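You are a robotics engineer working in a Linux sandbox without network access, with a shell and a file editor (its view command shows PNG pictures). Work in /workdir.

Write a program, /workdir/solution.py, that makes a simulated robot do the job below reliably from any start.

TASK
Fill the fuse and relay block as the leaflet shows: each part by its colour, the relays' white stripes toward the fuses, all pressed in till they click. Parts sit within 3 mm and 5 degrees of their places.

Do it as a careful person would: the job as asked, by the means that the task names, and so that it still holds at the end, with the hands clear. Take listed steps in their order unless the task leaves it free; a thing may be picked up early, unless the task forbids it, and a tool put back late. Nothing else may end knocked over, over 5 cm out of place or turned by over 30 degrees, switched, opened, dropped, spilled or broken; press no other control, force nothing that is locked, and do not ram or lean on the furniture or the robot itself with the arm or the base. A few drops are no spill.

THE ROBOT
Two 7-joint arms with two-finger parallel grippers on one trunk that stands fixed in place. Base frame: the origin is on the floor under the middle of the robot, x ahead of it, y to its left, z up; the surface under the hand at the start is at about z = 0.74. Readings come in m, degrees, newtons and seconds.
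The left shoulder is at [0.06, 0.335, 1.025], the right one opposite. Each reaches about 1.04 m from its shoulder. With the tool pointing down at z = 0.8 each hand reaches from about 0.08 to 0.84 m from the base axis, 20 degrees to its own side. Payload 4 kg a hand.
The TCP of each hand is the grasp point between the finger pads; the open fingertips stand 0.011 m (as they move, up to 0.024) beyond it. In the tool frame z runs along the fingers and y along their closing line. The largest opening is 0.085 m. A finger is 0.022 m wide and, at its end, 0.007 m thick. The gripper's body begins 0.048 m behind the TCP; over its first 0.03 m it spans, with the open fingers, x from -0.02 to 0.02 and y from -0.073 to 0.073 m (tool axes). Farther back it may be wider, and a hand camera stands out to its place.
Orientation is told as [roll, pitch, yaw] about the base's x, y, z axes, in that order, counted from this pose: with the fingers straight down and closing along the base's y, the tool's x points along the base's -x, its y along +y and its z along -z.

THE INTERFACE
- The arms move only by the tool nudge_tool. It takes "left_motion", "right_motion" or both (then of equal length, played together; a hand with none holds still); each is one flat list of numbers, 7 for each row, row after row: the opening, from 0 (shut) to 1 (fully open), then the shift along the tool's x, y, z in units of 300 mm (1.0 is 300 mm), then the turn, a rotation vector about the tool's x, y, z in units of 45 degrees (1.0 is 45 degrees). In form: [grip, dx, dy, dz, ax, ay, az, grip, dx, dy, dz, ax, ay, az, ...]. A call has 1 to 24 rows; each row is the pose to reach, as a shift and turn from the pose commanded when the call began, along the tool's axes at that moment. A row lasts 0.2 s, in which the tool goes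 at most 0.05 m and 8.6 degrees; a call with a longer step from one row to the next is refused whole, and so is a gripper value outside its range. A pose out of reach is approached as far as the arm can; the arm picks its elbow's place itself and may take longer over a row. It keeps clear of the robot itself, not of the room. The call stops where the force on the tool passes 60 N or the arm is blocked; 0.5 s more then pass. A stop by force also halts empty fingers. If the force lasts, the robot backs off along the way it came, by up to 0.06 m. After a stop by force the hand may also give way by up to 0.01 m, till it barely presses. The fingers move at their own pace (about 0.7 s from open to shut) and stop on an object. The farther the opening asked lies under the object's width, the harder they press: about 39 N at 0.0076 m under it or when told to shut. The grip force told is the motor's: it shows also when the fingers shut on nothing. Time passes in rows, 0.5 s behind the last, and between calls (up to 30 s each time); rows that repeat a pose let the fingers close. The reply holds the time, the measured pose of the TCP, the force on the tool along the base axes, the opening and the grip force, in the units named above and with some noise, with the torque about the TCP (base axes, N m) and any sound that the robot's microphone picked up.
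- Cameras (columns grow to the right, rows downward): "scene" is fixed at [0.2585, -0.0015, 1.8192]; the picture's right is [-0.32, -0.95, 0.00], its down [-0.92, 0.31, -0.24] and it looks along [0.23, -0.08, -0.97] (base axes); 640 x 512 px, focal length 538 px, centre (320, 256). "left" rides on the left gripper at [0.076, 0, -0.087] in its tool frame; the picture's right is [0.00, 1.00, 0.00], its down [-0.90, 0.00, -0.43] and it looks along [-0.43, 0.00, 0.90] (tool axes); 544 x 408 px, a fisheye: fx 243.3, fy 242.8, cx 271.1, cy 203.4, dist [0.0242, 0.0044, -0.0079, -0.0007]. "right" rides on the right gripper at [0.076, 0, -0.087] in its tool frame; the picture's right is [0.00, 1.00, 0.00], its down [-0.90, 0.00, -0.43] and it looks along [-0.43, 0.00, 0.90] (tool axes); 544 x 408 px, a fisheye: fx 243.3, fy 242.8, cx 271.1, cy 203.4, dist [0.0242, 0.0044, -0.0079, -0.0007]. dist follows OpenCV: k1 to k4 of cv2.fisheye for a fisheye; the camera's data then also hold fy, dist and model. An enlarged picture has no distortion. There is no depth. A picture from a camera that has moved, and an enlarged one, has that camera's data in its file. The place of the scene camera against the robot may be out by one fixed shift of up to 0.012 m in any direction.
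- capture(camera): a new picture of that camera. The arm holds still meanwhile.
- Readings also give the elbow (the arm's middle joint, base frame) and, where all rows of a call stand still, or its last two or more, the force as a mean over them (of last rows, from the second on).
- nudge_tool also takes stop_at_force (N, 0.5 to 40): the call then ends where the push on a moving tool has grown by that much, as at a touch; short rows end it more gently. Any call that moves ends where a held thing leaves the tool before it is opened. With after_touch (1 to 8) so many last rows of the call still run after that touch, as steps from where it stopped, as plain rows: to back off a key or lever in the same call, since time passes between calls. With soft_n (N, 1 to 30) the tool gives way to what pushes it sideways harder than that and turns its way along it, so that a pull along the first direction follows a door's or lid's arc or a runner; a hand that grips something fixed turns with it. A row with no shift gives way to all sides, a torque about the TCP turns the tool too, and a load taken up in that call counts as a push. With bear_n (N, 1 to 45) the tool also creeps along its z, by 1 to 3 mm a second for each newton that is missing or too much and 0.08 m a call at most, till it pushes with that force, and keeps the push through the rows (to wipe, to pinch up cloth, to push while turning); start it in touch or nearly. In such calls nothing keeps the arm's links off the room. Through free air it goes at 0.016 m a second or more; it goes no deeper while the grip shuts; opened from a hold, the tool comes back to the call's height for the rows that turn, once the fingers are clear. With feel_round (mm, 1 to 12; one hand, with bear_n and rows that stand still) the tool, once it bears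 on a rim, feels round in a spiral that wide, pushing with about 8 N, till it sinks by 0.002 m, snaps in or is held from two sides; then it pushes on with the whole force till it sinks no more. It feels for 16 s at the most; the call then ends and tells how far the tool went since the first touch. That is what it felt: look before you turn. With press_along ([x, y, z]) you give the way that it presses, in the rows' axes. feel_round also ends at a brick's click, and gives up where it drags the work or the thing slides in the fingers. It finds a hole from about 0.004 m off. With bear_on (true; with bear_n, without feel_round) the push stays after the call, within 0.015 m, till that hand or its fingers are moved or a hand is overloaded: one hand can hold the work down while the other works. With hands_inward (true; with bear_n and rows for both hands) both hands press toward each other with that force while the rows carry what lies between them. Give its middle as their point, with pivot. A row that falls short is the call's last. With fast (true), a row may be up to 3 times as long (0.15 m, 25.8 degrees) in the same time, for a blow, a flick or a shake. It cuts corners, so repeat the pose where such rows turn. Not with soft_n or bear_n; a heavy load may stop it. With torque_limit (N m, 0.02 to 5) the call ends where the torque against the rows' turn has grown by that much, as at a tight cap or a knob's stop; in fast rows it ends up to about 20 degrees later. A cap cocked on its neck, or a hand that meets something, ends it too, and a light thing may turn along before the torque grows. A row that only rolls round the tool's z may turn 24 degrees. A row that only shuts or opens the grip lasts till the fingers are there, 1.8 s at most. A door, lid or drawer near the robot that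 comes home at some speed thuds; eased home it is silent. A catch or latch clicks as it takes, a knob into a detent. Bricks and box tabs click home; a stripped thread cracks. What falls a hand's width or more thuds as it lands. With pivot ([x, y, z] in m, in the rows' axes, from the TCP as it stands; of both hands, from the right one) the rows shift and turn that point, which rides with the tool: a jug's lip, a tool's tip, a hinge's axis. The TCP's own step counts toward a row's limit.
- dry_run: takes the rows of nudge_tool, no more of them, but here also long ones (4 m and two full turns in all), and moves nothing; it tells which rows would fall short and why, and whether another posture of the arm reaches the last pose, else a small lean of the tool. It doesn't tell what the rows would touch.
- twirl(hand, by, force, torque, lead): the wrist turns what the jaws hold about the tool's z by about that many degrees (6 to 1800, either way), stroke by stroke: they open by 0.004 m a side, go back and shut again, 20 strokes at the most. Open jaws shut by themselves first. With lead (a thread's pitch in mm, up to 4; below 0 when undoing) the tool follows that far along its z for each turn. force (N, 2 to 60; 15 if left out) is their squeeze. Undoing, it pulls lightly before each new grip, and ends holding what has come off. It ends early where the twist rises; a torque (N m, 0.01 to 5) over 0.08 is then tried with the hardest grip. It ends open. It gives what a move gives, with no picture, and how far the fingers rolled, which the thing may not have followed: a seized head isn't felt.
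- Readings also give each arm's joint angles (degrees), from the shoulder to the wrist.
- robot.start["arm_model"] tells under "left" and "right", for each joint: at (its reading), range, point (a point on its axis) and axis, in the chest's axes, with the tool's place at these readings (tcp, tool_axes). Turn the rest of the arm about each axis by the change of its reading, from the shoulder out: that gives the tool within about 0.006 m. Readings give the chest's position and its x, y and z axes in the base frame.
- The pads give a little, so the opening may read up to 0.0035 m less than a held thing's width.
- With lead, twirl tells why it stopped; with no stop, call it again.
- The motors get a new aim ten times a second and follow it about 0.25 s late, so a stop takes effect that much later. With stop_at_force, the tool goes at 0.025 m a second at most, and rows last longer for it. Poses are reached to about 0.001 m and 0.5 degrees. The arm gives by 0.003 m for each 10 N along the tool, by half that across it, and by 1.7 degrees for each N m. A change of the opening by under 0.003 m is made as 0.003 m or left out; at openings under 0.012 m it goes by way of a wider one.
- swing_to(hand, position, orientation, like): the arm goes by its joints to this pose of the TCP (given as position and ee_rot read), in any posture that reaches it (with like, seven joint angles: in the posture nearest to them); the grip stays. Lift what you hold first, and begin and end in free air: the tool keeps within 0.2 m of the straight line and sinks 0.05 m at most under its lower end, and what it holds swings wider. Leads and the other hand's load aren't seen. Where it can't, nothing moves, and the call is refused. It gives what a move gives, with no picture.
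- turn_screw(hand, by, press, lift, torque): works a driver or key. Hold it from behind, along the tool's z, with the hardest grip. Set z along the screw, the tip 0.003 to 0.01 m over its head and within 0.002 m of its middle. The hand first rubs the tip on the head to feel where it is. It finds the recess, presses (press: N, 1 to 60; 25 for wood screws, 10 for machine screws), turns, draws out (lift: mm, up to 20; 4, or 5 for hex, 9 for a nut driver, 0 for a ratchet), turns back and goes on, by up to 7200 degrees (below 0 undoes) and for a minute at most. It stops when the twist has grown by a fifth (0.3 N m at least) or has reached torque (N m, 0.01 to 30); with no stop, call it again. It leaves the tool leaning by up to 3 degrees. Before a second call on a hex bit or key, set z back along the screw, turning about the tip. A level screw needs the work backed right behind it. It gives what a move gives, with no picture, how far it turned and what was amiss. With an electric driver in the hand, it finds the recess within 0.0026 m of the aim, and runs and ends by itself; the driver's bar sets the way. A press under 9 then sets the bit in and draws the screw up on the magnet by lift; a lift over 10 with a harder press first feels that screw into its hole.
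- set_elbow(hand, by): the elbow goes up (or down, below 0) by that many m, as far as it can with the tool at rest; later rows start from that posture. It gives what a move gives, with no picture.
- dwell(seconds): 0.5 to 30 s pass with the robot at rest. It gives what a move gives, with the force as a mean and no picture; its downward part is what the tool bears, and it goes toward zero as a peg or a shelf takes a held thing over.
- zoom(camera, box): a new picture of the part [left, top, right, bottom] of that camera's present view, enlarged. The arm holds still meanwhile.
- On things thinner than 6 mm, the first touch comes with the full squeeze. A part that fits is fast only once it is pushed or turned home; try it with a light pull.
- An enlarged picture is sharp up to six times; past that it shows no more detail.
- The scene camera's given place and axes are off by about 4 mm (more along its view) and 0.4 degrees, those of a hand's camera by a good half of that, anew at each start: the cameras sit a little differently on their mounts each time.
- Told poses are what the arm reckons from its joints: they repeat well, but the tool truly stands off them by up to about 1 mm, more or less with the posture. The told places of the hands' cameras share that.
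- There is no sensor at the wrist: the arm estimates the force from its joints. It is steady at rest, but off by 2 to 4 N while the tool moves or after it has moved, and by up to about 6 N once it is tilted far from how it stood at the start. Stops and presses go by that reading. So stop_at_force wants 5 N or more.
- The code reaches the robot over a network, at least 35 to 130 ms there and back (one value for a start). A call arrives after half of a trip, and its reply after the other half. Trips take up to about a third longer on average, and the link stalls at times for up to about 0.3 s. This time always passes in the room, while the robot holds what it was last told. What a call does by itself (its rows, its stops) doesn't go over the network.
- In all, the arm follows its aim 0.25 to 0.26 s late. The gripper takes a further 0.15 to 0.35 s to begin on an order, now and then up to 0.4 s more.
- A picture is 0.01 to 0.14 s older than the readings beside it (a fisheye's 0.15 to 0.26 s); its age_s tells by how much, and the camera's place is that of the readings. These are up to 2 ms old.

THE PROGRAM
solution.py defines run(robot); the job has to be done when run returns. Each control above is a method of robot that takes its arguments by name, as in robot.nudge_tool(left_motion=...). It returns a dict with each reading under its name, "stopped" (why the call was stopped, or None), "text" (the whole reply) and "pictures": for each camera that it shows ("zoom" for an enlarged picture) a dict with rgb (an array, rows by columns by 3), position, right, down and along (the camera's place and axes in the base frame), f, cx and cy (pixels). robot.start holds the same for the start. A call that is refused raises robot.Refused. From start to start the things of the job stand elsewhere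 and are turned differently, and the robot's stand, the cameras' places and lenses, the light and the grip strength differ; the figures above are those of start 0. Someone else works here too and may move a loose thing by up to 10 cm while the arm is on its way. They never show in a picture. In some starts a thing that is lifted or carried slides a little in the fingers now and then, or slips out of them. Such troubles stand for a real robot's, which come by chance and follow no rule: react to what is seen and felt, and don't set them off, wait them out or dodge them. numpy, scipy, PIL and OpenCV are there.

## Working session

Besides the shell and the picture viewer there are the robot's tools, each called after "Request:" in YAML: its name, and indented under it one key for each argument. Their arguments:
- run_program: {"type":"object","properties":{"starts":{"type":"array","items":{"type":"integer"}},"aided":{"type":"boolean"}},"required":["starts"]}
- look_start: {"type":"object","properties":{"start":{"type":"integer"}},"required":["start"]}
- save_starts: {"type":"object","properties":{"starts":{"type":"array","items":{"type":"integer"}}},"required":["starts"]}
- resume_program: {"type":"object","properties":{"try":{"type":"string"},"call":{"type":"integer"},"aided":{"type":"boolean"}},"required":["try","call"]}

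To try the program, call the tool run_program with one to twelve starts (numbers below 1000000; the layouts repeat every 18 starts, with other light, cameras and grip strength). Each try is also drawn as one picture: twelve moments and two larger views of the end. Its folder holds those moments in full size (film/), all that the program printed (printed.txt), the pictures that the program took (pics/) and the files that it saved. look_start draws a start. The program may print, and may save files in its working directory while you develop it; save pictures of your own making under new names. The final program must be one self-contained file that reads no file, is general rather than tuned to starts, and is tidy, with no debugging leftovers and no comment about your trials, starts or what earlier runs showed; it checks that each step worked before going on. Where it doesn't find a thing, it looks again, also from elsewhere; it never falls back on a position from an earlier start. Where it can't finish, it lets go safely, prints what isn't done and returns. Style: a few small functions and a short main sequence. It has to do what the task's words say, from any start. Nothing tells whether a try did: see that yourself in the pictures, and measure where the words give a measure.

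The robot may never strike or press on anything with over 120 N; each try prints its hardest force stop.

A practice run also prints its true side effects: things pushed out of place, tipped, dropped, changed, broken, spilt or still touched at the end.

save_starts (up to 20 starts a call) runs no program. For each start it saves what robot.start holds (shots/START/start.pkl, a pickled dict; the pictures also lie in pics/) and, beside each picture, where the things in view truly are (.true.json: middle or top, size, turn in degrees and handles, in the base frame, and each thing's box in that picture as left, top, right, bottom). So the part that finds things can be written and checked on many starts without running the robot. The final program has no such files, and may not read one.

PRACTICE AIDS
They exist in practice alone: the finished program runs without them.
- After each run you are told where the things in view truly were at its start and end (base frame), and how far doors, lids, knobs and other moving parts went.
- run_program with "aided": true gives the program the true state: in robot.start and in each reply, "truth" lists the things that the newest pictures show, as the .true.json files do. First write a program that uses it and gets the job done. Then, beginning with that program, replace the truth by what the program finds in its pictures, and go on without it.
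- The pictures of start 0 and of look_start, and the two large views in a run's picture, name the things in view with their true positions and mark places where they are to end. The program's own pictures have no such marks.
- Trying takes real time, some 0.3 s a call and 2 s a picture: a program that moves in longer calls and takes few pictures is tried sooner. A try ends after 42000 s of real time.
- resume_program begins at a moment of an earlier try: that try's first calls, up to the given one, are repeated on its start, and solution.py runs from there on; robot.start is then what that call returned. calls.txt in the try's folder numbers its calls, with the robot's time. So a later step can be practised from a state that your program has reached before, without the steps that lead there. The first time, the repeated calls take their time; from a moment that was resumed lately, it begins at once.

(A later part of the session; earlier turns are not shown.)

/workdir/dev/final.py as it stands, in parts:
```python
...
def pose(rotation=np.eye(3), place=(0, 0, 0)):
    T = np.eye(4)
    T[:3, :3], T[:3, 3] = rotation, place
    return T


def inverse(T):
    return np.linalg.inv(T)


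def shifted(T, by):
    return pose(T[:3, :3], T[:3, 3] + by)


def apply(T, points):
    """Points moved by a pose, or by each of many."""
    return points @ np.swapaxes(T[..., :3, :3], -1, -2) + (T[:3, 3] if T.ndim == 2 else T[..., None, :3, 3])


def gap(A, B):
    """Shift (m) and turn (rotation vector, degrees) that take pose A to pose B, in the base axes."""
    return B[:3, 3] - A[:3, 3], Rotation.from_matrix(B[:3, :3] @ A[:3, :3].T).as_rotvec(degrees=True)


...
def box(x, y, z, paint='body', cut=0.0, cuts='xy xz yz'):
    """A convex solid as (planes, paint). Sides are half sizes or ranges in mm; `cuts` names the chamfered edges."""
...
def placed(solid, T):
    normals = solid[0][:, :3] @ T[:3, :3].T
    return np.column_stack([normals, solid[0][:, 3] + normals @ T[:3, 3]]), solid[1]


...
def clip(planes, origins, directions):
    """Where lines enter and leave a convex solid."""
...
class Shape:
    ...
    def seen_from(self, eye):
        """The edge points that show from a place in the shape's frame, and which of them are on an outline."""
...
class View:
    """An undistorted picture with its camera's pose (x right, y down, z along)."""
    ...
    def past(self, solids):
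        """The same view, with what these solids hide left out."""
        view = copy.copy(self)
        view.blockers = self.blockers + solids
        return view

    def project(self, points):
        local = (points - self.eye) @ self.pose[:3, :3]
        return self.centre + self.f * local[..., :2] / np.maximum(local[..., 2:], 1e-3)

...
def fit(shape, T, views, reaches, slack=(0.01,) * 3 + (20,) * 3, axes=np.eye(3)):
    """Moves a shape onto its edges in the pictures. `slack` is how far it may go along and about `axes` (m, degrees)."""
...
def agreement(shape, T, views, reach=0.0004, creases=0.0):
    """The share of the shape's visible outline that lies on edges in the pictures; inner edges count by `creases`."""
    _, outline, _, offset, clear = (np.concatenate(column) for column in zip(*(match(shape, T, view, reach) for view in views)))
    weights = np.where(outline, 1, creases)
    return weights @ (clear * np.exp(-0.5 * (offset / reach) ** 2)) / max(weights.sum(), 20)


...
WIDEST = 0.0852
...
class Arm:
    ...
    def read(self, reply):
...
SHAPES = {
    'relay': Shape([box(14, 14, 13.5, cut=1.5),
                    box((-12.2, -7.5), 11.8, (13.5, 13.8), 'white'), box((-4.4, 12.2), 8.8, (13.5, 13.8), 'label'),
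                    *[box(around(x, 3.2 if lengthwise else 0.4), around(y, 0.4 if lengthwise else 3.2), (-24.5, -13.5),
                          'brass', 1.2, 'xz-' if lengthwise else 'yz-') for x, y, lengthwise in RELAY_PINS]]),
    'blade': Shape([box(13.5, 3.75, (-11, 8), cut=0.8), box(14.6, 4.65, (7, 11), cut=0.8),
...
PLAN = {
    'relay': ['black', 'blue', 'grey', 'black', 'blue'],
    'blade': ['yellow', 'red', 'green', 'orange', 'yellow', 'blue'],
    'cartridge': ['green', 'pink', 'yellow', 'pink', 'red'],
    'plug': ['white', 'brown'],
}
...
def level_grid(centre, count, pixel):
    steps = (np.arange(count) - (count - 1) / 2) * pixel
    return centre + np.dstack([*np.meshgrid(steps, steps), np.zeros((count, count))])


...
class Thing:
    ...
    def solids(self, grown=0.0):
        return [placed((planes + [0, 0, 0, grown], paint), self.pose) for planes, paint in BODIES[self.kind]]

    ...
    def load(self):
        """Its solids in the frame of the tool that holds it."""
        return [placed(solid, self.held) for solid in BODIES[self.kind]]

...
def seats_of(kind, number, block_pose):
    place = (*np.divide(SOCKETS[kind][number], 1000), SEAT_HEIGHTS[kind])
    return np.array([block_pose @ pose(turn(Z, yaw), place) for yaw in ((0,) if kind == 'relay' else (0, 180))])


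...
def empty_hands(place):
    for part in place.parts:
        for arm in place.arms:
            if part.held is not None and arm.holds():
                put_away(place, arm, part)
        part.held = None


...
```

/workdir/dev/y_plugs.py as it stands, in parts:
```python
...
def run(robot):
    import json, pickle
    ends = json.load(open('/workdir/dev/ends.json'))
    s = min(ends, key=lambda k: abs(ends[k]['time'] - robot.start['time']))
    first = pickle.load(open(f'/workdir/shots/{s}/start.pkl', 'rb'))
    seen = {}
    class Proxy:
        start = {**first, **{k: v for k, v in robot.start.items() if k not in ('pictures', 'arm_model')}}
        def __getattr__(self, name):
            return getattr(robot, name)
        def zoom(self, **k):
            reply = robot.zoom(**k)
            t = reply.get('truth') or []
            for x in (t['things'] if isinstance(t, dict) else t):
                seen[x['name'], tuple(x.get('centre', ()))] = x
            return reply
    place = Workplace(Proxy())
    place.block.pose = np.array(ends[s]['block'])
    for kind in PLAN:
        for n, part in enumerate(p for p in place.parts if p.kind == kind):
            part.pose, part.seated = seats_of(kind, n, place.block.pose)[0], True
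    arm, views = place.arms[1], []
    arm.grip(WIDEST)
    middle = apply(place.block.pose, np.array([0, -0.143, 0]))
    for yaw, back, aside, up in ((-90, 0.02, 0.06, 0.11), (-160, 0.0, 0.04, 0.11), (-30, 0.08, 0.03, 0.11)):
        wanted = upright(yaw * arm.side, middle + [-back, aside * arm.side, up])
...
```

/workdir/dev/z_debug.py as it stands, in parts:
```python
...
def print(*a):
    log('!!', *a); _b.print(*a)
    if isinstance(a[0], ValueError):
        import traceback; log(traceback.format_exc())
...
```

```bash
cd /workdir/dev; cat ../runs/033_start916/end.txt; cat > plugs.py <<'E'
import sys,pickle,glob
exec(open('/workdir/dev/final.py').read())
np.set_printoptions(precision=2,suppress=True,linewidth=200)
import json
ends=json.load(open('/workdir/dev/ends.json'))
rows=[]
for r in sys.argv[1:]:
    s=r.split('start')[-1].strip('/'); B=np.array(ends[s]['block'])
    views=[]
    for d in pickle.load(open(r+'/views.pkl','rb')):
        v=View.__new__(View); v.__dict__.update(d); views.append(v)
    things=[Thing(k,c,seats_of(k,n,B)[0]) for k in PLAN for n,c in enumerate(PLAN[k])]
    masks=[x for t in things for x in t.solids(0.001)]
    close=views[0:6:2]; ag=[]
    for v in close:
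        w=v.past(masks); fits=[]
        for sh in level_grid(np.zeros(3),3,0.0018).reshape(-1,3):
            T=fit(SHAPES['block'],shifted(B,sh),[w],[0.001,0.001,0.0005,0.0003,0.0002],(0.003,)*3+(0.5,)*3)
            fits.append((agreement(SHAPES['block'],T,[w]),T))
        a,T=max(fits,key=lambda f:f[0]); ag.append(a)
        v.pose=B@inverse(T)@v.pose; v.eye=v.pose[:3,3]
    face=placed(box(85,(-169,121),(-45,-0.5)),B); found=[]
    for t in things[-2:]:
        vs=[v.past([face]+[x for o in things if o is not t for x in o.solids(0.001)]) for v in close]; fits=[]
        for dz in (0,0.002,0.004,0.007):
            T=fit(SHAPES['plug'],shifted(t.pose,dz*Z),vs,[0.002,0.001,0.001,0.0005,0.0003,0.0003])
            fits.append((agreement(SHAPES['plug'],T,vs),T))
        a,T=max(fits,key=lambda f:f[0]); sh,tw=gap(t.pose,T); found.append(T)
        print(s,t,'off mm',sh*1000,'deg',tw,'|%.1f mm %.1f deg|'%(np.linalg.norm(sh)*1000,np.linalg.norm(tw)),'fit %.2f'%a,'block',np.array(ag))
    ims=[]
    for v in close+[views[7]]:
        im=np.clip(np.exp(v.image*1e-4)-25,0,255).astype('uint8')
        if v in close:
            for T in found:
                idx,_=SHAPES['plug'].seen_from(apply(inverse(T),v.eye)); P=apply(T,SHAPES['plug'].points[idx])
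                for p in v.project(P[P[:,2]>B[2,3]]): cv2.circle(im,tuple(int(round(x)) for x in p),1,(0,255,0),-1)
        im=cv2.resize(im,(400,400),interpolation=cv2.INTER_AREA); cv2.putText(im,s,(5,20),0,0.6,(255,255,0),2); ims.append(im)
    rows.append(np.hstack(ims))
for k in range(0,len(rows),3):
    cv2.imwrite(f'/tmp/plugs{k//3}.png',np.vstack(rows[k:k+3])[...,::-1])
E
python plugs.py ../runs/033_start916
```

```text
black cube relay [0.641, -0.002, 0.793] -90.0 0 [0.774, 0.812]
blue cube relay [0.641, 0.09, 0.793] -90.0 0 [0.774, 0.812]
grey cube relay [0.641, 0.044, 0.793] -90.0 0 [0.774, 0.812]
black cube relay [0.641, 0.136, 0.793] -89.0 0 [0.774, 0.812]
blue cube relay [0.641, -0.048, 0.793] -90.0 0 [0.774, 0.812]
yellow blade fuse [0.585, -0.013, 0.79] -90.0 0 [0.773, 0.807]
red blade fuse [0.585, 0.101, 0.79] -90.0 0 [0.773, 0.807]
green blade fuse [0.585, 0.063, 0.79] -90.0 0 [0.773, 0.807]
orange blade fuse [0.585, 0.025, 0.79] -90.0 1 [0.773, 0.807]
blue blade fuse [0.585, -0.051, 0.79] -90.0 0 [0.773, 0.807]
green cartridge fuse [0.531, 0.136, 0.789] 90.0 0 [0.774, 0.803]
pink cartridge fuse [0.531, -0.002, 0.789] -91.0 0 [0.774, 0.803]
yellow cartridge fuse [0.531, 0.044, 0.789] 90.0 0 [0.774, 0.803]
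pink cartridge fuse [0.531, 0.09, 0.789] 90.0 0 [0.774, 0.803]
red cartridge fuse [0.531, -0.048, 0.789] 90.0 0 [0.774, 0.803]
white harness plug [0.625, -0.099, 0.799] -90.0 0 [0.773, 0.825]
yellow blade fuse [0.585, 0.139, 0.79] -90.0 0 [0.773, 0.807]
916 white plug off mm [ 0.55 -0.89  2.59] deg [0.33 1.84 0.93] |2.8 mm 2.1 deg| fit 0.93 block [0.81 0.73 0.3 ]
916 brown plug off mm [-0.72  0.79 -2.07] deg [-0.25  0.92  0.11] |2.3 mm 1.0 deg| fit 0.83 block [0.81 0.73 0.3 ]
```

View /tmp/plugs0.png

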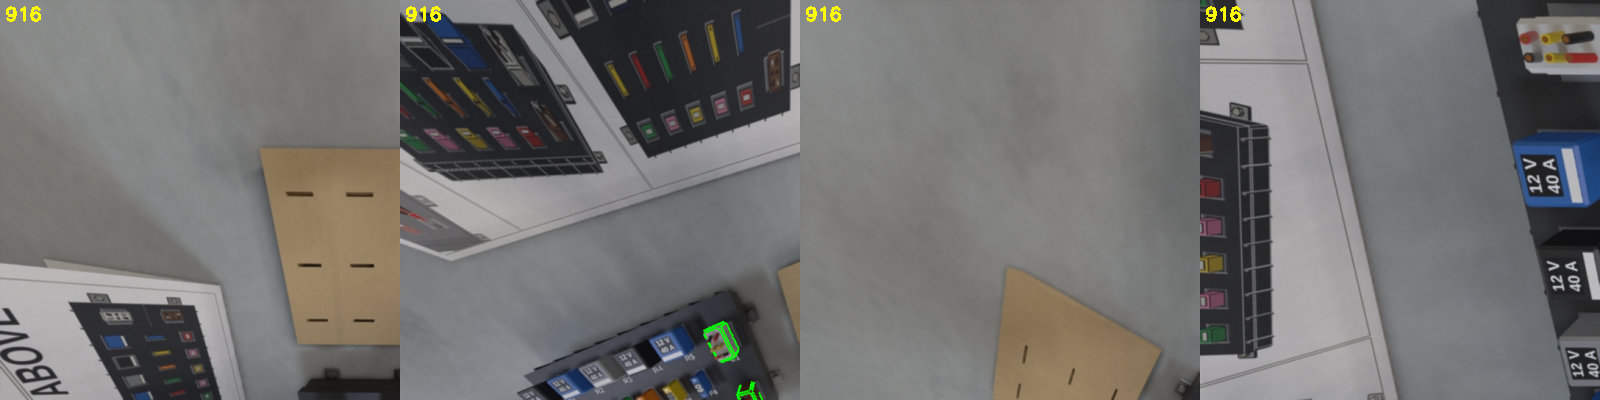

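```bash
cd /workdir/dev; python - <<'E'
s=open('y_plugs.py').read()
s=s.replace("start = {**first, **{k: v for k, v in robot.start.items() if k not in ('pictures', 'arm_model')}}","start = first")
s=s.replace("    place.block.pose = np.array","    for arm in place.arms:\n        arm.read(robot.start)\n        arm.opening = min(float(arm.width), WIDEST)\n    place.block.pose = np.array")
open('y_plugs.py','w').write(s)
E
cat final.py y_plugs.py > ../solution.py; python -c "import ast;ast.parse(open('../solution.py').read())" && echo ok
```

```text
ok
```

Request:
resume_program:
  try: "030_start916"
  call: 1122
  aided: true

```text
start 916: the program ran to its end; ended at 2041 s after 13 calls; force stops 0; side effects: none; picture: runs/034_start916/film.png
truly, at the start (base frame, m): black cube relay middle [0.564, 0.391, 0.754], turned 17.0 degrees; blue cube relay middle [0.598, 0.331, 0.766], turned -102.0 degrees; grey cube relay middle [0.531, 0.288, 0.766], turned -102.0 degrees; black cube relay middle [0.844, 0.242, 0.754], turned 82.0 degrees; blue cube relay middle [0.699, 0.136, 0.754], turned -39.0 degrees; yellow blade fuse middle [0.585, -0.265, 0.763], turned -90.0 degrees; red blade fuse middle [0.711, -0.202, 0.744], turned 111.0 degrees; green blade fuse middle [0.696, -0.067, 0.744], turned -177.0 degrees; orange blade fuse middle [0.694, -0.394, 0.744], turned -31.0 degrees; yellow blade fuse middle [0.717, -0.308, 0.744], turned 61.0 degrees; blue blade fuse middle [0.603, -0.144, 0.744], turned 0.0 degrees; green cartridge fuse middle [0.483, -0.309, 0.747], turned 102.0 degrees; pink cartridge fuse middle [0.536, 0.187, 0.758], turned 123.0 degrees; yellow cartridge fuse middle [0.403, 0.231, 0.749], turned 163.0 degrees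; pink cartridge fuse middle [0.556, -0.196, 0.765], turned -74.0 degrees; red cartridge fuse middle [0.546, -0.244, 0.765], turned -39.0 degrees
truly, at the end (base frame, m): black cube relay middle [0.641, -0.002, 0.793], turned -90.0 degrees; blue cube relay middle [0.641, 0.09, 0.793], turned -90.0 degrees; grey cube relay middle [0.641, 0.044, 0.793], turned -90.0 degrees; black cube relay middle [0.641, 0.136, 0.793], turned -89.0 degrees; blue cube relay middle [0.641, -0.048, 0.793], turned -90.0 degrees; yellow blade fuse middle [0.585, -0.013, 0.79], turned -90.0 degrees; red blade fuse middle [0.585, 0.101, 0.79], turned -90.0 degrees; green blade fuse middle [0.585, 0.063, 0.79], turned -90.0 degrees; orange blade fuse middle [0.585, 0.025, 0.79], turned -90.0 degrees; yellow blade fuse middle [0.585, 0.139, 0.79], turned -90.0 degrees; blue blade fuse middle [0.585, -0.051, 0.79], turned -90.0 degrees; green cartridge fuse middle [0.531, 0.136, 0.789], turned 90.0 degrees; pink cartridge fuse middle [0.531, -0.002, 0.789], turned -91.0 degrees; yellow cartridge fuse middle [0.531, 0.044, 0.789], turned 90.0 degrees; pink cartridge fuse middle [0.531, 0.09, 0.789], turned 90.0 degrees; red cartridge fuse middle [0.531, -0.048, 0.789], turned 90.0 degrees
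checked 916 17
```

```bash
cd /workdir/dev; cat ../runs/034_start916/end.txt; python plugs.py ../runs/034_start916; ls ../runs/034_start916/pics
```

```text
black cube relay [0.641, -0.002, 0.793] -90.0 0 [0.774, 0.812]
blue cube relay [0.641, 0.09, 0.793] -90.0 0 [0.774, 0.812]
grey cube relay [0.641, 0.044, 0.793] -90.0 0 [0.774, 0.812]
black cube relay [0.641, 0.136, 0.793] -89.0 0 [0.774, 0.812]
blue cube relay [0.641, -0.048, 0.793] -90.0 0 [0.774, 0.812]
yellow blade fuse [0.585, -0.013, 0.79] -90.0 0 [0.773, 0.807]
red blade fuse [0.585, 0.101, 0.79] -90.0 0 [0.773, 0.807]
green blade fuse [0.585, 0.063, 0.79] -90.0 0 [0.773, 0.807]
orange blade fuse [0.585, 0.025, 0.79] -90.0 1 [0.773, 0.807]
blue blade fuse [0.585, -0.051, 0.79] -90.0 0 [0.773, 0.807]
green cartridge fuse [0.531, 0.136, 0.789] 90.0 0 [0.774, 0.803]
pink cartridge fuse [0.531, -0.002, 0.789] -91.0 0 [0.774, 0.803]
yellow cartridge fuse [0.531, 0.044, 0.789] 90.0 0 [0.774, 0.803]
pink cartridge fuse [0.531, 0.09, 0.789] 90.0 0 [0.774, 0.803]
red cartridge fuse [0.531, -0.048, 0.789] 90.0 0 [0.774, 0.803]
white harness plug [0.625, -0.099, 0.799] -90.0 0 [0.773, 0.825]
yellow blade fuse [0.585, 0.139, 0.79] -90.0 0 [0.773, 0.807]
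916 white plug off mm [-0.38 -0.26  0.47] deg [-0.11  0.08  0.16] |0.7 mm 0.2 deg| fit 0.87 block [0.89 0.81 0.87]
916 brown plug off mm [-0.2   0.08  0.15] deg [-0.21 -0.01  0.26] |0.3 mm 0.3 deg| fit 0.91 block [0.89 0.81 0.87]
1188_zoom.json
1188_zoom.png
1189_zoom.json
1189_zoom.png
1191_zoom.json
1191_zoom.png
1192_zoom.json
1192_zoom.png
1194_zoom.json
1194_zoom.png
1195_zoom.json
1195_zoom.png
1197_zoom.json
1197_zoom.png
1198_zoom.json
1198_zoom.png
1199_zoom.json
1199_zoom.png
```

View /tmp/plugs0.png

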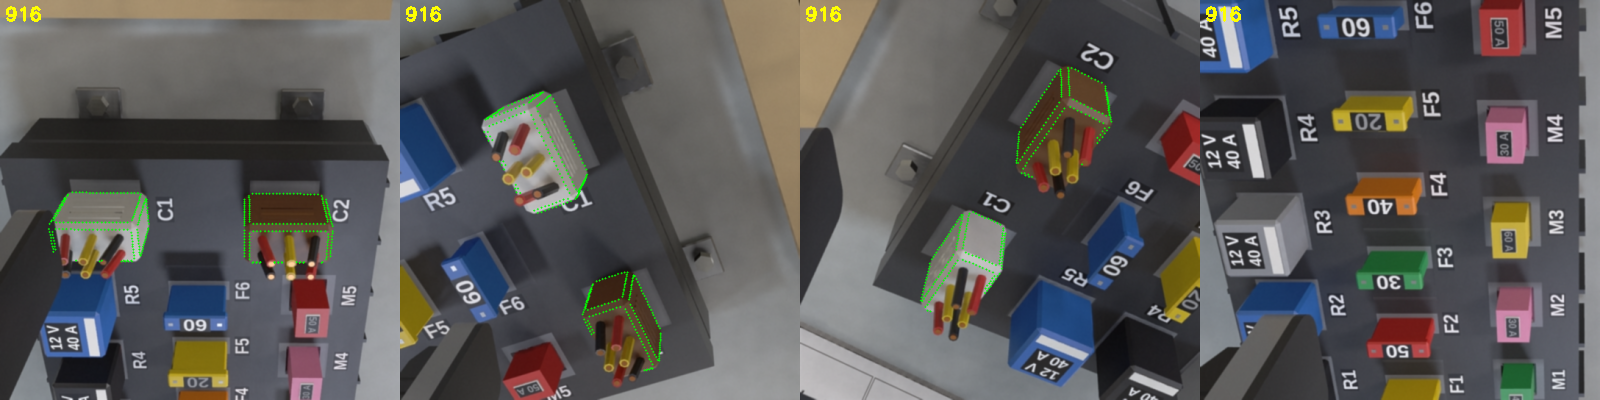

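Request:
resume_program:
  try: "030_start904"
  call: 967
  aided: true

```text
start 904: the program ran to its end; ended at 1774 s after 14 calls; force stops 0; side effects: none; picture: runs/035_start904/film.png
truly, at the start (base frame, m): black cube relay middle [0.604, 0.339, 0.766], turned -84.0 degrees; blue cube relay middle [0.681, 0.443, 0.754], turned 120.0 degrees; grey cube relay middle [0.609, 0.283, 0.766], turned -84.0 degrees; black cube relay middle [0.745, 0.262, 0.754], turned 146.0 degrees; blue cube relay middle [0.771, 0.199, 0.754], turned -52.0 degrees; yellow blade fuse middle [0.635, -0.265, 0.763], turned -90.0 degrees; red blade fuse middle [0.772, -0.34, 0.744], turned 171.0 degrees; green blade fuse middle [0.683, -0.161, 0.745], turned 108.0 degrees; orange blade fuse middle [0.502, -0.311, 0.744], turned 64.0 degrees; yellow blade fuse middle [0.881, -0.221, 0.744], turned 22.0 degrees; blue blade fuse middle [0.644, -0.159, 0.744], turned 132.0 degrees; green cartridge fuse middle [0.582, -0.381, 0.747], turned -180.0 degrees; pink cartridge fuse middle [0.642, 0.243, 0.765], turned -86.0 degrees; yellow cartridge fuse middle [0.489, 0.195, 0.747], turned 157.0 degrees; pink cartridge fuse middle [0.546, -0.162, 0.747], turned 144.0 degrees; red cartridge fuse middle [0.519, -0.29, 0.75], turned -102.0 degrees
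truly, at the end (base frame, m): black cube relay middle [0.691, 0.136, 0.793], turned -90.0 degrees; blue cube relay middle [0.691, 0.09, 0.793], turned -91.0 degrees; grey cube relay middle [0.691, 0.044, 0.793], turned -90.0 degrees; black cube relay middle [0.691, -0.002, 0.794], turned -90.0 degrees; blue cube relay middle [0.692, -0.048, 0.794], turned -90.0 degrees; yellow blade fuse middle [0.635, -0.013, 0.79], turned 90.0 degrees; red blade fuse middle [0.635, 0.101, 0.79], turned -90.0 degrees; green blade fuse middle [0.635, 0.063, 0.79], turned 90.0 degrees; orange blade fuse middle [0.635, 0.025, 0.79], turned -90.0 degrees; yellow blade fuse middle [0.635, 0.139, 0.79], turned -90.0 degrees; blue blade fuse middle [0.635, -0.051, 0.79], turned -90.0 degrees; green cartridge fuse middle [0.581, 0.136, 0.789], turned 89.0 degrees; pink cartridge fuse middle [0.581, -0.002, 0.789], turned 89.0 degrees; yellow cartridge fuse middle [0.581, 0.044, 0.789], turned -89.0 degrees; pink cartridge fuse middle [0.581, 0.09, 0.789], turned 91.0 degrees; red cartridge fuse middle [0.581, -0.048, 0.789], turned -89.0 degrees
checked 904 16
```

Request:
resume_program:
  try: "030_start906"
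  call: 943
  aided: true

```text
start 906: the program ran to its end; ended at 1674 s after 14 calls; force stops 1, the hardest at 60 N; side effects: none; picture: runs/036_start906/film.png
truly, at the start (base frame, m): black cube relay middle [0.462, 0.342, 0.754], turned -99.0 degrees; blue cube relay middle [0.706, 0.228, 0.754], turned -97.0 degrees; grey cube relay middle [0.585, 0.205, 0.766], turned -90.0 degrees; black cube relay middle [0.641, 0.205, 0.766], turned -90.0 degrees; blue cube relay middle [0.698, 0.056, 0.754], turned -172.0 degrees; yellow blade fuse middle [0.585, -0.365, 0.763], turned -90.0 degrees; red blade fuse middle [0.661, -0.505, 0.744], turned -1.0 degrees; green blade fuse middle [0.667, -0.281, 0.763], turned 56.0 degrees; orange blade fuse middle [0.517, -0.506, 0.744], turned 59.0 degrees; yellow blade fuse middle [0.641, -0.365, 0.763], turned -90.0 degrees; blue blade fuse middle [0.585, -0.309, 0.763], turned -90.0 degrees; green cartridge fuse middle [0.458, -0.462, 0.747], turned 110.0 degrees; pink cartridge fuse middle [0.575, 0.108, 0.756], turned 1.0 degrees; yellow cartridge fuse middle [0.522, 0.17, 0.765], turned -98.0 degrees; pink cartridge fuse middle [0.486, -0.253, 0.747], turned 117.0 degrees; red cartridge fuse middle [0.451, -0.362, 0.747], turned -94.0 degrees
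truly, at the end (base frame, m): black cube relay middle [0.641, 0.036, 0.793], turned -90.0 degrees; blue cube relay middle [0.641, -0.148, 0.793], turned -90.0 degrees; grey cube relay middle [0.641, -0.056, 0.793], turned -90.0 degrees; black cube relay middle [0.641, -0.102, 0.793], turned -90.0 degrees; blue cube relay middle [0.641, -0.01, 0.793], turned -90.0 degrees; yellow blade fuse middle [0.585, 0.039, 0.79], turned -90.0 degrees; red blade fuse middle [0.585, 0.001, 0.79], turned -90.0 degrees; green blade fuse middle [0.585, -0.037, 0.79], turned 90.0 degrees; orange blade fuse middle [0.585, -0.075, 0.79], turned -90.0 degrees; yellow blade fuse middle [0.585, -0.113, 0.79], turned -90.0 degrees; blue blade fuse middle [0.585, -0.151, 0.79], turned -90.0 degrees; green cartridge fuse middle [0.531, 0.036, 0.788], turned 89.0 degrees; pink cartridge fuse middle [0.531, -0.102, 0.789], turned 91.0 degrees; yellow cartridge fuse middle [0.531, -0.056, 0.789], turned 89.0 degrees; pink cartridge fuse middle [0.531, -0.01, 0.789], turned 91.0 degrees; red cartridge fuse middle [0.531, -0.148, 0.789], turned 91.0 degrees
checked 906 16
```

Request:
resume_program:
  try: "030_start901"
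  call: 1027
  aided: true

```text
start 901: the program ran to its end; ended at 1831 s after 17 calls; force stops 0; side effects: none; picture: runs/037_start901/film.png
truly, at the start (base frame, m): black cube relay middle [0.586, 0.529, 0.754], turned -157.0 degrees; blue cube relay middle [0.768, 0.446, 0.754], turned 61.0 degrees; grey cube relay middle [0.561, 0.42, 0.766], turned -91.0 degrees; black cube relay middle [0.685, 0.409, 0.754], turned 124.0 degrees; blue cube relay middle [0.617, 0.363, 0.766], turned -91.0 degrees; yellow blade fuse middle [0.547, -0.156, 0.763], turned -90.0 degrees; red blade fuse middle [0.798, -0.213, 0.744], turned -53.0 degrees; green blade fuse middle [0.703, -0.055, 0.744], turned -156.0 degrees; orange blade fuse middle [0.487, -0.328, 0.744], turned -69.0 degrees; yellow blade fuse middle [0.827, -0.147, 0.744], turned 25.0 degrees; blue blade fuse middle [0.547, -0.1, 0.763], turned -90.0 degrees; green cartridge fuse middle [0.487, -0.269, 0.747], turned -176.0 degrees; pink cartridge fuse middle [0.548, 0.339, 0.765], turned -34.0 degrees; yellow cartridge fuse middle [0.511, 0.348, 0.765], turned 16.0 degrees; pink cartridge fuse middle [0.473, -0.115, 0.765], turned 147.0 degrees; red cartridge fuse middle [0.491, -0.156, 0.772], turned -90.0 degrees
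truly, at the end (base frame, m): black cube relay middle [0.641, 0.236, 0.793], turned -90.0 degrees; blue cube relay middle [0.641, 0.052, 0.793], turned -90.0 degrees; grey cube relay middle [0.641, 0.144, 0.793], turned -90.0 degrees; black cube relay middle [0.641, 0.098, 0.793], turned -90.0 degrees; blue cube relay middle [0.641, 0.19, 0.793], turned -90.0 degrees; yellow blade fuse middle [0.585, 0.087, 0.79], turned 90.0 degrees; red blade fuse middle [0.585, 0.201, 0.79], turned -90.0 degrees; green blade fuse middle [0.585, 0.163, 0.79], turned 90.0 degrees; orange blade fuse middle [0.585, 0.125, 0.79], turned -90.0 degrees; yellow blade fuse middle [0.585, 0.239, 0.79], turned -90.0 degrees; blue blade fuse middle [0.585, 0.049, 0.79], turned 90.0 degrees; green cartridge fuse middle [0.531, 0.236, 0.789], turned 90.0 degrees; pink cartridge fuse middle [0.531, 0.19, 0.789], turned -90.0 degrees; yellow cartridge fuse middle [0.531, 0.144, 0.789], turned 90.0 degrees; pink cartridge fuse middle [0.531, 0.098, 0.789], turned 89.0 degrees; red cartridge fuse middle [0.531, 0.052, 0.789], turned -91.0 degrees
checked 901 16
```

Request:
resume_program:
  try: "030_start903"
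  call: 1329
  aided: true

```text
start 903: the program ran to its end; ended at 2309 s after 14 calls; force stops 0; side effects: none; picture: runs/038_start903/film.png
truly, at the start (base frame, m): black cube relay middle [0.522, 0.507, 0.754], turned 129.0 degrees; blue cube relay middle [0.724, 0.469, 0.754], turned 159.0 degrees; grey cube relay middle [0.585, 0.355, 0.766], turned -90.0 degrees; black cube relay middle [0.776, 0.353, 0.754], turned -28.0 degrees; blue cube relay middle [0.705, 0.251, 0.754], turned 160.0 degrees; yellow blade fuse middle [0.516, -0.193, 0.763], turned -86.0 degrees; red blade fuse middle [0.805, -0.161, 0.744], turned 143.0 degrees; green blade fuse middle [0.69, -0.101, 0.744], turned -71.0 degrees; orange blade fuse middle [0.676, -0.346, 0.744], turned -173.0 degrees; yellow blade fuse middle [0.702, -0.188, 0.744], turned 103.0 degrees; blue blade fuse middle [0.484, -0.091, 0.744], turned -44.0 degrees; green cartridge fuse middle [0.402, -0.261, 0.747], turned -152.0 degrees; pink cartridge fuse middle [0.626, 0.307, 0.765], turned -78.0 degrees; yellow cartridge fuse middle [0.503, 0.325, 0.765], turned -24.0 degrees; pink cartridge fuse middle [0.407, -0.158, 0.749], turned 137.0 degrees; red cartridge fuse middle [0.419, -0.196, 0.749], turned -142.0 degrees
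truly, at the end (base frame, m): black cube relay middle [0.641, 0.048, 0.793], turned -90.0 degrees; blue cube relay middle [0.641, 0.14, 0.793], turned -90.0 degrees; grey cube relay middle [0.641, 0.094, 0.793], turned -90.0 degrees; black cube relay middle [0.641, 0.186, 0.793], turned -90.0 degrees; blue cube relay middle [0.641, 0.002, 0.793], turned -90.0 degrees; yellow blade fuse middle [0.585, 0.037, 0.79], turned -90.0 degrees; red blade fuse middle [0.585, 0.151, 0.79], turned -90.0 degrees; green blade fuse middle [0.585, 0.113, 0.79], turned -90.0 degrees; orange blade fuse middle [0.585, 0.075, 0.79], turned -90.0 degrees; yellow blade fuse middle [0.585, 0.189, 0.79], turned -90.0 degrees; blue blade fuse middle [0.585, -0.001, 0.79], turned -90.0 degrees; green cartridge fuse middle [0.531, 0.186, 0.788], turned -90.0 degrees; pink cartridge fuse middle [0.531, 0.14, 0.789], turned -91.0 degrees; yellow cartridge fuse middle [0.531, 0.094, 0.789], turned 89.0 degrees; pink cartridge fuse middle [0.531, 0.048, 0.789], turned -89.0 degrees; red cartridge fuse middle [0.531, 0.002, 0.789], turned 90.0 degrees
checked 903 16
```

Request:
resume_program:
  try: "030_start908"
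  call: 991
  aided: true

```text
start 908: the program ran to its end; ended at 1719 s after 14 calls; force stops 0; side effects: none; picture: runs/039_start908/film.png
truly, at the start (base frame, m): black cube relay middle [0.585, 0.261, 0.766], turned -90.0 degrees; blue cube relay middle [0.641, 0.261, 0.766], turned -90.0 degrees; grey cube relay middle [0.585, 0.205, 0.766], turned -90.0 degrees; black cube relay middle [0.641, 0.205, 0.766], turned -90.0 degrees; blue cube relay middle [0.641, 0.149, 0.766], turned -90.0 degrees; yellow blade fuse middle [0.585, -0.365, 0.763], turned -90.0 degrees; red blade fuse middle [0.549, -0.488, 0.744], turned 154.0 degrees; green blade fuse middle [0.641, -0.309, 0.763], turned -90.0 degrees; orange blade fuse middle [0.585, -0.421, 0.763], turned -90.0 degrees; yellow blade fuse middle [0.641, -0.365, 0.763], turned -90.0 degrees; blue blade fuse middle [0.591, -0.245, 0.744], turned -164.0 degrees; green cartridge fuse middle [0.433, -0.399, 0.747], turned 12.0 degrees; pink cartridge fuse middle [0.606, 0.083, 0.747], turned -49.0 degrees; yellow cartridge fuse middle [0.452, 0.084, 0.747], turned 176.0 degrees; pink cartridge fuse middle [0.429, -0.293, 0.747], turned -5.0 degrees; red cartridge fuse middle [0.456, -0.335, 0.747], turned -57.0 degrees
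truly, at the end (base frame, m): black cube relay middle [0.641, 0.036, 0.793], turned -90.0 degrees; blue cube relay middle [0.641, -0.148, 0.793], turned -91.0 degrees; grey cube relay middle [0.641, -0.056, 0.793], turned -90.0 degrees; black cube relay middle [0.641, -0.102, 0.793], turned -90.0 degrees; blue cube relay middle [0.641, -0.01, 0.793], turned -91.0 degrees; yellow blade fuse middle [0.585, 0.039, 0.79], turned -90.0 degrees; red blade fuse middle [0.585, 0.001, 0.79], turned 90.0 degrees; green blade fuse middle [0.585, -0.037, 0.79], turned -90.0 degrees; orange blade fuse middle [0.585, -0.075, 0.79], turned -90.0 degrees; yellow blade fuse middle [0.585, -0.113, 0.79], turned -90.0 degrees; blue blade fuse middle [0.585, -0.151, 0.79], turned 90.0 degrees; green cartridge fuse middle [0.531, 0.036, 0.789], turned -90.0 degrees; pink cartridge fuse middle [0.531, -0.102, 0.788], turned 91.0 degrees; yellow cartridge fuse middle [0.531, -0.056, 0.789], turned 91.0 degrees; pink cartridge fuse middle [0.531, -0.01, 0.789], turned 89.0 degrees; red cartridge fuse middle [0.531, -0.148, 0.789], turned 91.0 degrees
checked 908 16
```

Request:
resume_program:
  try: "030_start909"
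  call: 982
  aided: true

```text
start 909: the program ran to its end; ended at 1780 s after 14 calls; force stops 0; side effects: none; picture: runs/040_start909/film.png
truly, at the start (base frame, m): black cube relay middle [0.641, 0.387, 0.766], turned -89.0 degrees; blue cube relay middle [0.828, 0.29, 0.754], turned 63.0 degrees; grey cube relay middle [0.642, 0.331, 0.766], turned -89.0 degrees; black cube relay middle [0.698, 0.332, 0.766], turned -89.0 degrees; blue cube relay middle [0.701, 0.206, 0.754], turned 175.0 degrees; yellow blade fuse middle [0.635, -0.265, 0.763], turned -90.0 degrees; red blade fuse middle [0.869, -0.301, 0.744], turned 76.0 degrees; green blade fuse middle [0.761, -0.213, 0.744], turned 105.0 degrees; orange blade fuse middle [0.699, -0.415, 0.744], turned 46.0 degrees; yellow blade fuse middle [0.768, -0.147, 0.744], turned -7.0 degrees; blue blade fuse middle [0.635, -0.209, 0.763], turned -90.0 degrees; green cartridge fuse middle [0.514, -0.374, 0.747], turned -74.0 degrees; pink cartridge fuse middle [0.612, 0.198, 0.749], turned -134.0 degrees; yellow cartridge fuse middle [0.528, 0.274, 0.747], turned -49.0 degrees; pink cartridge fuse middle [0.559, -0.159, 0.747], turned -159.0 degrees; red cartridge fuse middle [0.535, -0.301, 0.747], turned -28.0 degrees
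truly, at the end (base frame, m): black cube relay middle [0.691, -0.002, 0.793], turned -90.0 degrees; blue cube relay middle [0.691, 0.09, 0.793], turned -90.0 degrees; grey cube relay middle [0.691, 0.044, 0.793], turned -90.0 degrees; black cube relay middle [0.691, 0.136, 0.793], turned -90.0 degrees; blue cube relay middle [0.691, -0.048, 0.793], turned -90.0 degrees; yellow blade fuse middle [0.635, -0.013, 0.79], turned 90.0 degrees; red blade fuse middle [0.635, 0.101, 0.79], turned -90.0 degrees; green blade fuse middle [0.635, 0.063, 0.79], turned 90.0 degrees; orange blade fuse middle [0.635, 0.025, 0.79], turned -90.0 degrees; yellow blade fuse middle [0.635, 0.139, 0.79], turned 90.0 degrees; blue blade fuse middle [0.635, -0.051, 0.79], turned -90.0 degrees; green cartridge fuse middle [0.581, 0.136, 0.789], turned 91.0 degrees; pink cartridge fuse middle [0.581, -0.002, 0.789], turned -89.0 degrees; yellow cartridge fuse middle [0.581, 0.044, 0.789], turned 90.0 degrees; pink cartridge fuse middle [0.581, 0.09, 0.789], turned 91.0 degrees; red cartridge fuse middle [0.581, -0.048, 0.788], turned 90.0 degrees
checked 909 16
```

Request:
resume_program:
  try: "030_start912"
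  call: 1175
  aided: true

```text
start 912: the program ran to its end; ended at 2095 s after 14 calls; force stops 0; side effects: none; picture: runs/041_start912/film.png
truly, at the start (base frame, m): black cube relay middle [0.56, 0.386, 0.766], turned -95.0 degrees; blue cube relay middle [0.85, 0.242, 0.754], turned -173.0 degrees; grey cube relay middle [0.554, 0.33, 0.766], turned -95.0 degrees; black cube relay middle [0.61, 0.325, 0.766], turned -95.0 degrees; blue cube relay middle [0.722, 0.253, 0.754], turned -171.0 degrees; yellow blade fuse middle [0.484, -0.28, 0.763], turned -91.0 degrees; red blade fuse middle [0.8, -0.318, 0.744], turned 19.0 degrees; green blade fuse middle [0.693, -0.158, 0.744], turned -7.0 degrees; orange blade fuse middle [0.483, -0.336, 0.763], turned -91.0 degrees; yellow blade fuse middle [0.54, -0.282, 0.763], turned -91.0 degrees; blue blade fuse middle [0.449, -0.065, 0.744], turned -38.0 degrees; green cartridge fuse middle [0.374, -0.305, 0.754], turned -85.0 degrees; pink cartridge fuse middle [0.611, 0.197, 0.747], turned -176.0 degrees; yellow cartridge fuse middle [0.492, 0.299, 0.765], turned 103.0 degrees; pink cartridge fuse middle [0.488, -0.144, 0.747], turned 10.0 degrees; red cartridge fuse middle [0.426, -0.228, 0.765], turned 58.0 degrees
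truly, at the end (base frame, m): black cube relay middle [0.641, -0.002, 0.793], turned -90.0 degrees; blue cube relay middle [0.641, -0.048, 0.793], turned -90.0 degrees; grey cube relay middle [0.641, 0.044, 0.793], turned -90.0 degrees; black cube relay middle [0.641, 0.136, 0.793], turned -90.0 degrees; blue cube relay middle [0.641, 0.09, 0.793], turned -90.0 degrees; yellow blade fuse middle [0.585, -0.013, 0.79], turned 90.0 degrees; red blade fuse middle [0.585, 0.101, 0.79], turned -90.0 degrees; green blade fuse middle [0.585, 0.063, 0.79], turned -90.0 degrees; orange blade fuse middle [0.585, 0.025, 0.79], turned -90.0 degrees; yellow blade fuse middle [0.585, 0.139, 0.79], turned 90.0 degrees; blue blade fuse middle [0.585, -0.051, 0.79], turned -90.0 degrees; green cartridge fuse middle [0.531, 0.136, 0.789], turned -89.0 degrees; pink cartridge fuse middle [0.531, -0.002, 0.789], turned 91.0 degrees; yellow cartridge fuse middle [0.531, 0.044, 0.789], turned 90.0 degrees; pink cartridge fuse middle [0.531, 0.09, 0.789], turned 90.0 degrees; red cartridge fuse middle [0.531, -0.048, 0.789], turned 90.0 degrees
checked 912 16
```

Request:
resume_program:
  try: "030_start913"
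  call: 1056
  aided: true

```text
start 913: the program ran to its end; ended at 1861 s after 14 calls; force stops 0; side effects: none; picture: runs/042_start913/film.png
truly, at the start (base frame, m): black cube relay middle [0.648, 0.342, 0.754], turned -135.0 degrees; blue cube relay middle [0.796, 0.152, 0.754], turned -94.0 degrees; grey cube relay middle [0.585, 0.205, 0.766], turned -90.0 degrees; black cube relay middle [0.712, 0.213, 0.754], turned 104.0 degrees; blue cube relay middle [0.641, 0.149, 0.766], turned -90.0 degrees; yellow blade fuse middle [0.585, -0.365, 0.763], turned -90.0 degrees; red blade fuse middle [0.492, -0.518, 0.744], turned 167.0 degrees; green blade fuse middle [0.687, -0.271, 0.744], turned 131.0 degrees; orange blade fuse middle [0.598, -0.534, 0.744], turned -133.0 degrees; yellow blade fuse middle [0.693, -0.341, 0.744], turned 109.0 degrees; blue blade fuse middle [0.462, -0.171, 0.744], turned 118.0 degrees; green cartridge fuse middle [0.52, -0.448, 0.765], turned 103.0 degrees; pink cartridge fuse middle [0.589, 0.138, 0.765], turned -167.0 degrees; yellow cartridge fuse middle [0.472, 0.123, 0.747], turned 94.0 degrees; pink cartridge fuse middle [0.524, -0.263, 0.754], turned 167.0 degrees; red cartridge fuse middle [0.456, -0.331, 0.747], turned 156.0 degrees
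truly, at the end (base frame, m): black cube relay middle [0.641, -0.102, 0.793], turned -90.0 degrees; blue cube relay middle [0.641, -0.01, 0.793], turned -90.0 degrees; grey cube relay middle [0.641, -0.056, 0.793], turned -90.0 degrees; black cube relay middle [0.641, 0.036, 0.793], turned -89.0 degrees; blue cube relay middle [0.641, -0.148, 0.793], turned -90.0 degrees; yellow blade fuse middle [0.585, -0.113, 0.79], turned -90.0 degrees; red blade fuse middle [0.585, 0.001, 0.79], turned 90.0 degrees; green blade fuse middle [0.585, -0.037, 0.79], turned -90.0 degrees; orange blade fuse middle [0.585, -0.075, 0.79], turned -90.0 degrees; yellow blade fuse middle [0.585, 0.039, 0.79], turned 90.0 degrees; blue blade fuse middle [0.585, -0.151, 0.79], turned 90.0 degrees; green cartridge fuse middle [0.531, 0.036, 0.789], turned 90.0 degrees; pink cartridge fuse middle [0.531, -0.01, 0.788], turned 91.0 degrees; yellow cartridge fuse middle [0.531, -0.056, 0.789], turned 91.0 degrees; pink cartridge fuse middle [0.531, -0.102, 0.789], turned 91.0 degrees; red cartridge fuse middle [0.531, -0.148, 0.789], turned 90.0 degrees
checked 913 16
```

Request:
resume_program:
  try: "030_start917"
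  call: 1082
  aided: true

```text
start 917: the program ran to its end; ended at 1847 s after 14 calls; force stops 0; side effects: none; picture: runs/043_start917/film.png
truly, at the start (base frame, m): black cube relay middle [0.585, 0.411, 0.766], turned -90.0 degrees; blue cube relay middle [0.741, 0.433, 0.754], turned -73.0 degrees; grey cube relay middle [0.585, 0.355, 0.766], turned -90.0 degrees; black cube relay middle [0.721, 0.31, 0.754], turned -1.0 degrees; blue cube relay middle [0.726, 0.233, 0.754], turned -125.0 degrees; yellow blade fuse middle [0.585, -0.215, 0.763], turned -90.0 degrees; red blade fuse middle [0.745, -0.319, 0.744], turned -114.0 degrees; green blade fuse middle [0.709, -0.12, 0.744], turned -108.0 degrees; orange blade fuse middle [0.424, -0.275, 0.744], turned 129.0 degrees; yellow blade fuse middle [0.786, -0.211, 0.744], turned 169.0 degrees; blue blade fuse middle [0.469, 0.018, 0.744], turned 114.0 degrees; green cartridge fuse middle [0.509, -0.318, 0.749], turned -158.0 degrees; pink cartridge fuse middle [0.589, 0.245, 0.747], turned -160.0 degrees; yellow cartridge fuse middle [0.491, 0.265, 0.749], turned -164.0 degrees; pink cartridge fuse middle [0.483, -0.149, 0.747], turned -178.0 degrees; red cartridge fuse middle [0.484, -0.222, 0.747], turned 159.0 degrees
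truly, at the end (base frame, m): black cube relay middle [0.641, 0.048, 0.793], turned -90.0 degrees; blue cube relay middle [0.641, 0.14, 0.793], turned -89.0 degrees; grey cube relay middle [0.641, 0.094, 0.793], turned -90.0 degrees; black cube relay middle [0.641, 0.186, 0.793], turned -90.0 degrees; blue cube relay middle [0.641, 0.002, 0.793], turned -90.0 degrees; yellow blade fuse middle [0.585, 0.037, 0.79], turned -90.0 degrees; red blade fuse middle [0.585, 0.151, 0.79], turned -90.0 degrees; green blade fuse middle [0.585, 0.113, 0.79], turned -90.0 degrees; orange blade fuse middle [0.585, 0.075, 0.79], turned -90.0 degrees; yellow blade fuse middle [0.585, 0.189, 0.79], turned -90.0 degrees; blue blade fuse middle [0.585, -0.001, 0.79], turned 90.0 degrees; green cartridge fuse middle [0.531, 0.186, 0.789], turned 90.0 degrees; pink cartridge fuse middle [0.531, 0.14, 0.789], turned 91.0 degrees; yellow cartridge fuse middle [0.531, 0.094, 0.789], turned -91.0 degrees; pink cartridge fuse middle [0.531, 0.048, 0.789], turned 89.0 degrees; red cartridge fuse middle [0.531, 0.002, 0.789], turned 91.0 degrees
checked 917 16
```

```bash
cd /workdir; cp dev/final.py solution.py; md5sum solution.py runs/030_start901/solution.py; ls -d runs/03[4-9]* runs/04*
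```

```text
68608746974bd4ee11446591b7eb6096  solution.py
68608746974bd4ee11446591b7eb6096  runs/030_start901/solution.py
runs/034_start916
runs/035_start904
runs/036_start906
runs/037_start901
runs/038_start903
runs/039_start908
runs/040_start909
runs/041_start912
runs/042_start913
runs/043_start917
```

```bash
cd /workdir/dev; python plugs.py ../runs/03[5-9]_* ../runs/04[0-3]_*; for r in ../runs/03[4-9]_* ../runs/04[0-3]_*; do echo $r lines $(wc -l < $r/end.txt) max tilt $(sed -E 's/.*\] -?[0-9.]+ ([0-9]+) \[.*/\1/' $r/end.txt | sort -n | tail -1); done; for r in ../runs/030_*; do echo "== $r"; cat $r/printed.txt; done
```

```text
904 white plug off mm [-0.21 -0.21  0.36] deg [-0.08  0.13 -0.19] |0.5 mm 0.2 deg| fit 0.90 block [0.89 0.87 0.86]
904 brown plug off mm [-0.28 -0.11  0.41] deg [-0.01 -0.28 -0.44] |0.5 mm 0.5 deg| fit 0.89 block [0.89 0.87 0.86]
906 white plug off mm [-0.37 -0.33  0.52] deg [-0.54 -0.45 -0.2 ] |0.7 mm 0.7 deg| fit 0.86 block [0.77 0.8  0.6 ]
906 brown plug off mm [ 0.21 -0.27  0.35] deg [-0.29  0.27 -0.13] |0.5 mm 0.4 deg| fit 0.75 block [0.77 0.8  0.6 ]
901 white plug off mm [-0.32  0.    0.08] deg [-0.43  0.43  0.94] |0.3 mm 1.1 deg| fit 0.65 block [0.87 0.77 0.64]
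901 brown plug off mm [-0.07  0.18 -0.23] deg [-0.16  0.06  0.86] |0.3 mm 0.9 deg| fit 0.70 block [0.87 0.77 0.64]
903 white plug off mm [-0.35 -0.4   0.63] deg [-0.35  0.12 -0.19] |0.8 mm 0.4 deg| fit 0.82 block [0.88 0.75 0.56]
903 brown plug off mm [-0.23  0.17 -0.18] deg [-0.33 -0.07 -0.08] |0.3 mm 0.3 deg| fit 0.75 block [0.88 0.75 0.56]
908 white plug off mm [-0.23 -0.28  0.54] deg [-0.14  0.2   0.2 ] |0.6 mm 0.3 deg| fit 0.82 block [0.85 0.78 0.77]
908 brown plug off mm [-0.24  0.06  0.08] deg [0.1  0.11 0.32] |0.3 mm 0.4 deg| fit 0.89 block [0.85 0.78 0.77]
909 white plug off mm [-0.06 -0.15  0.18] deg [-0.09  0.05  0.06] |0.2 mm 0.1 deg| fit 0.92 block [0.89 0.91 0.84]
909 brown plug off mm [-0.34 -0.02  0.24] deg [-0.1  -0.51  0.7 ] |0.4 mm 0.9 deg| fit 0.92 block [0.89 0.91 0.84]
912 white plug off mm [-0.1  -0.25  0.55] deg [-0.38 -0.19  0.96] |0.6 mm 1.1 deg| fit 0.86 block [0.82 0.84 0.83]
912 brown plug off mm [0.01 0.01 0.13] deg [-0.18  0.18  0.71] |0.1 mm 0.8 deg| fit 0.90 block [0.82 0.84 0.83]
913 white plug off mm [-0.19 -0.11  0.37] deg [-0.99  0.15  0.06] |0.4 mm 1.0 deg| fit 0.90 block [0.84 0.79 0.85]
913 brown plug off mm [-0.23 -0.03  0.06] deg [-0.02  0.12 -0.03] |0.2 mm 0.1 deg| fit 0.93 block [0.84 0.79 0.85]
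917 white plug off mm [-0.47 -0.22  0.49] deg [-0.13 -0.12  0.07] |0.7 mm 0.2 deg| fit 0.89 block [0.89 0.82 0.85]
917 brown plug off mm [-0.39 -0.1   0.5 ] deg [ 0.05 -0.5  -0.33] |0.6 mm 0.6 deg| fit 0.87 block [0.89 0.82 0.85]
../runs/034_start916 lines 17 max tilt 1
../runs/035_start904 lines 16 max tilt 4
../runs/036_start906 lines 16 max tilt 0
../runs/037_start901 lines 16 max tilt 1
../runs/038_start903 lines 16 max tilt 1
../runs/039_start908 lines 16 max tilt 0
../runs/040_start909 lines 16 max tilt 1
../runs/041_start912 lines 16 max tilt 1
../runs/042_start913 lines 16 max tilt 1
../runs/043_start917 lines 16 max tilt 1
== ../runs/030_start901
no hold on the green blade
== ../runs/030_start903
the pink cartridge slipped out
the pink cartridge slipped out
the red cartridge slipped out
== ../runs/030_start904
== ../runs/030_start906
== ../runs/030_start908
the green cartridge slipped out
== ../runs/030_start909
== ../runs/030_start912
the green blade slipped out
no hold on the green cartridge
== ../runs/030_start913
the hand met something
== ../runs/030_start916
the brown plug is not home
== ../runs/030_start917
no hold on the green blade
```

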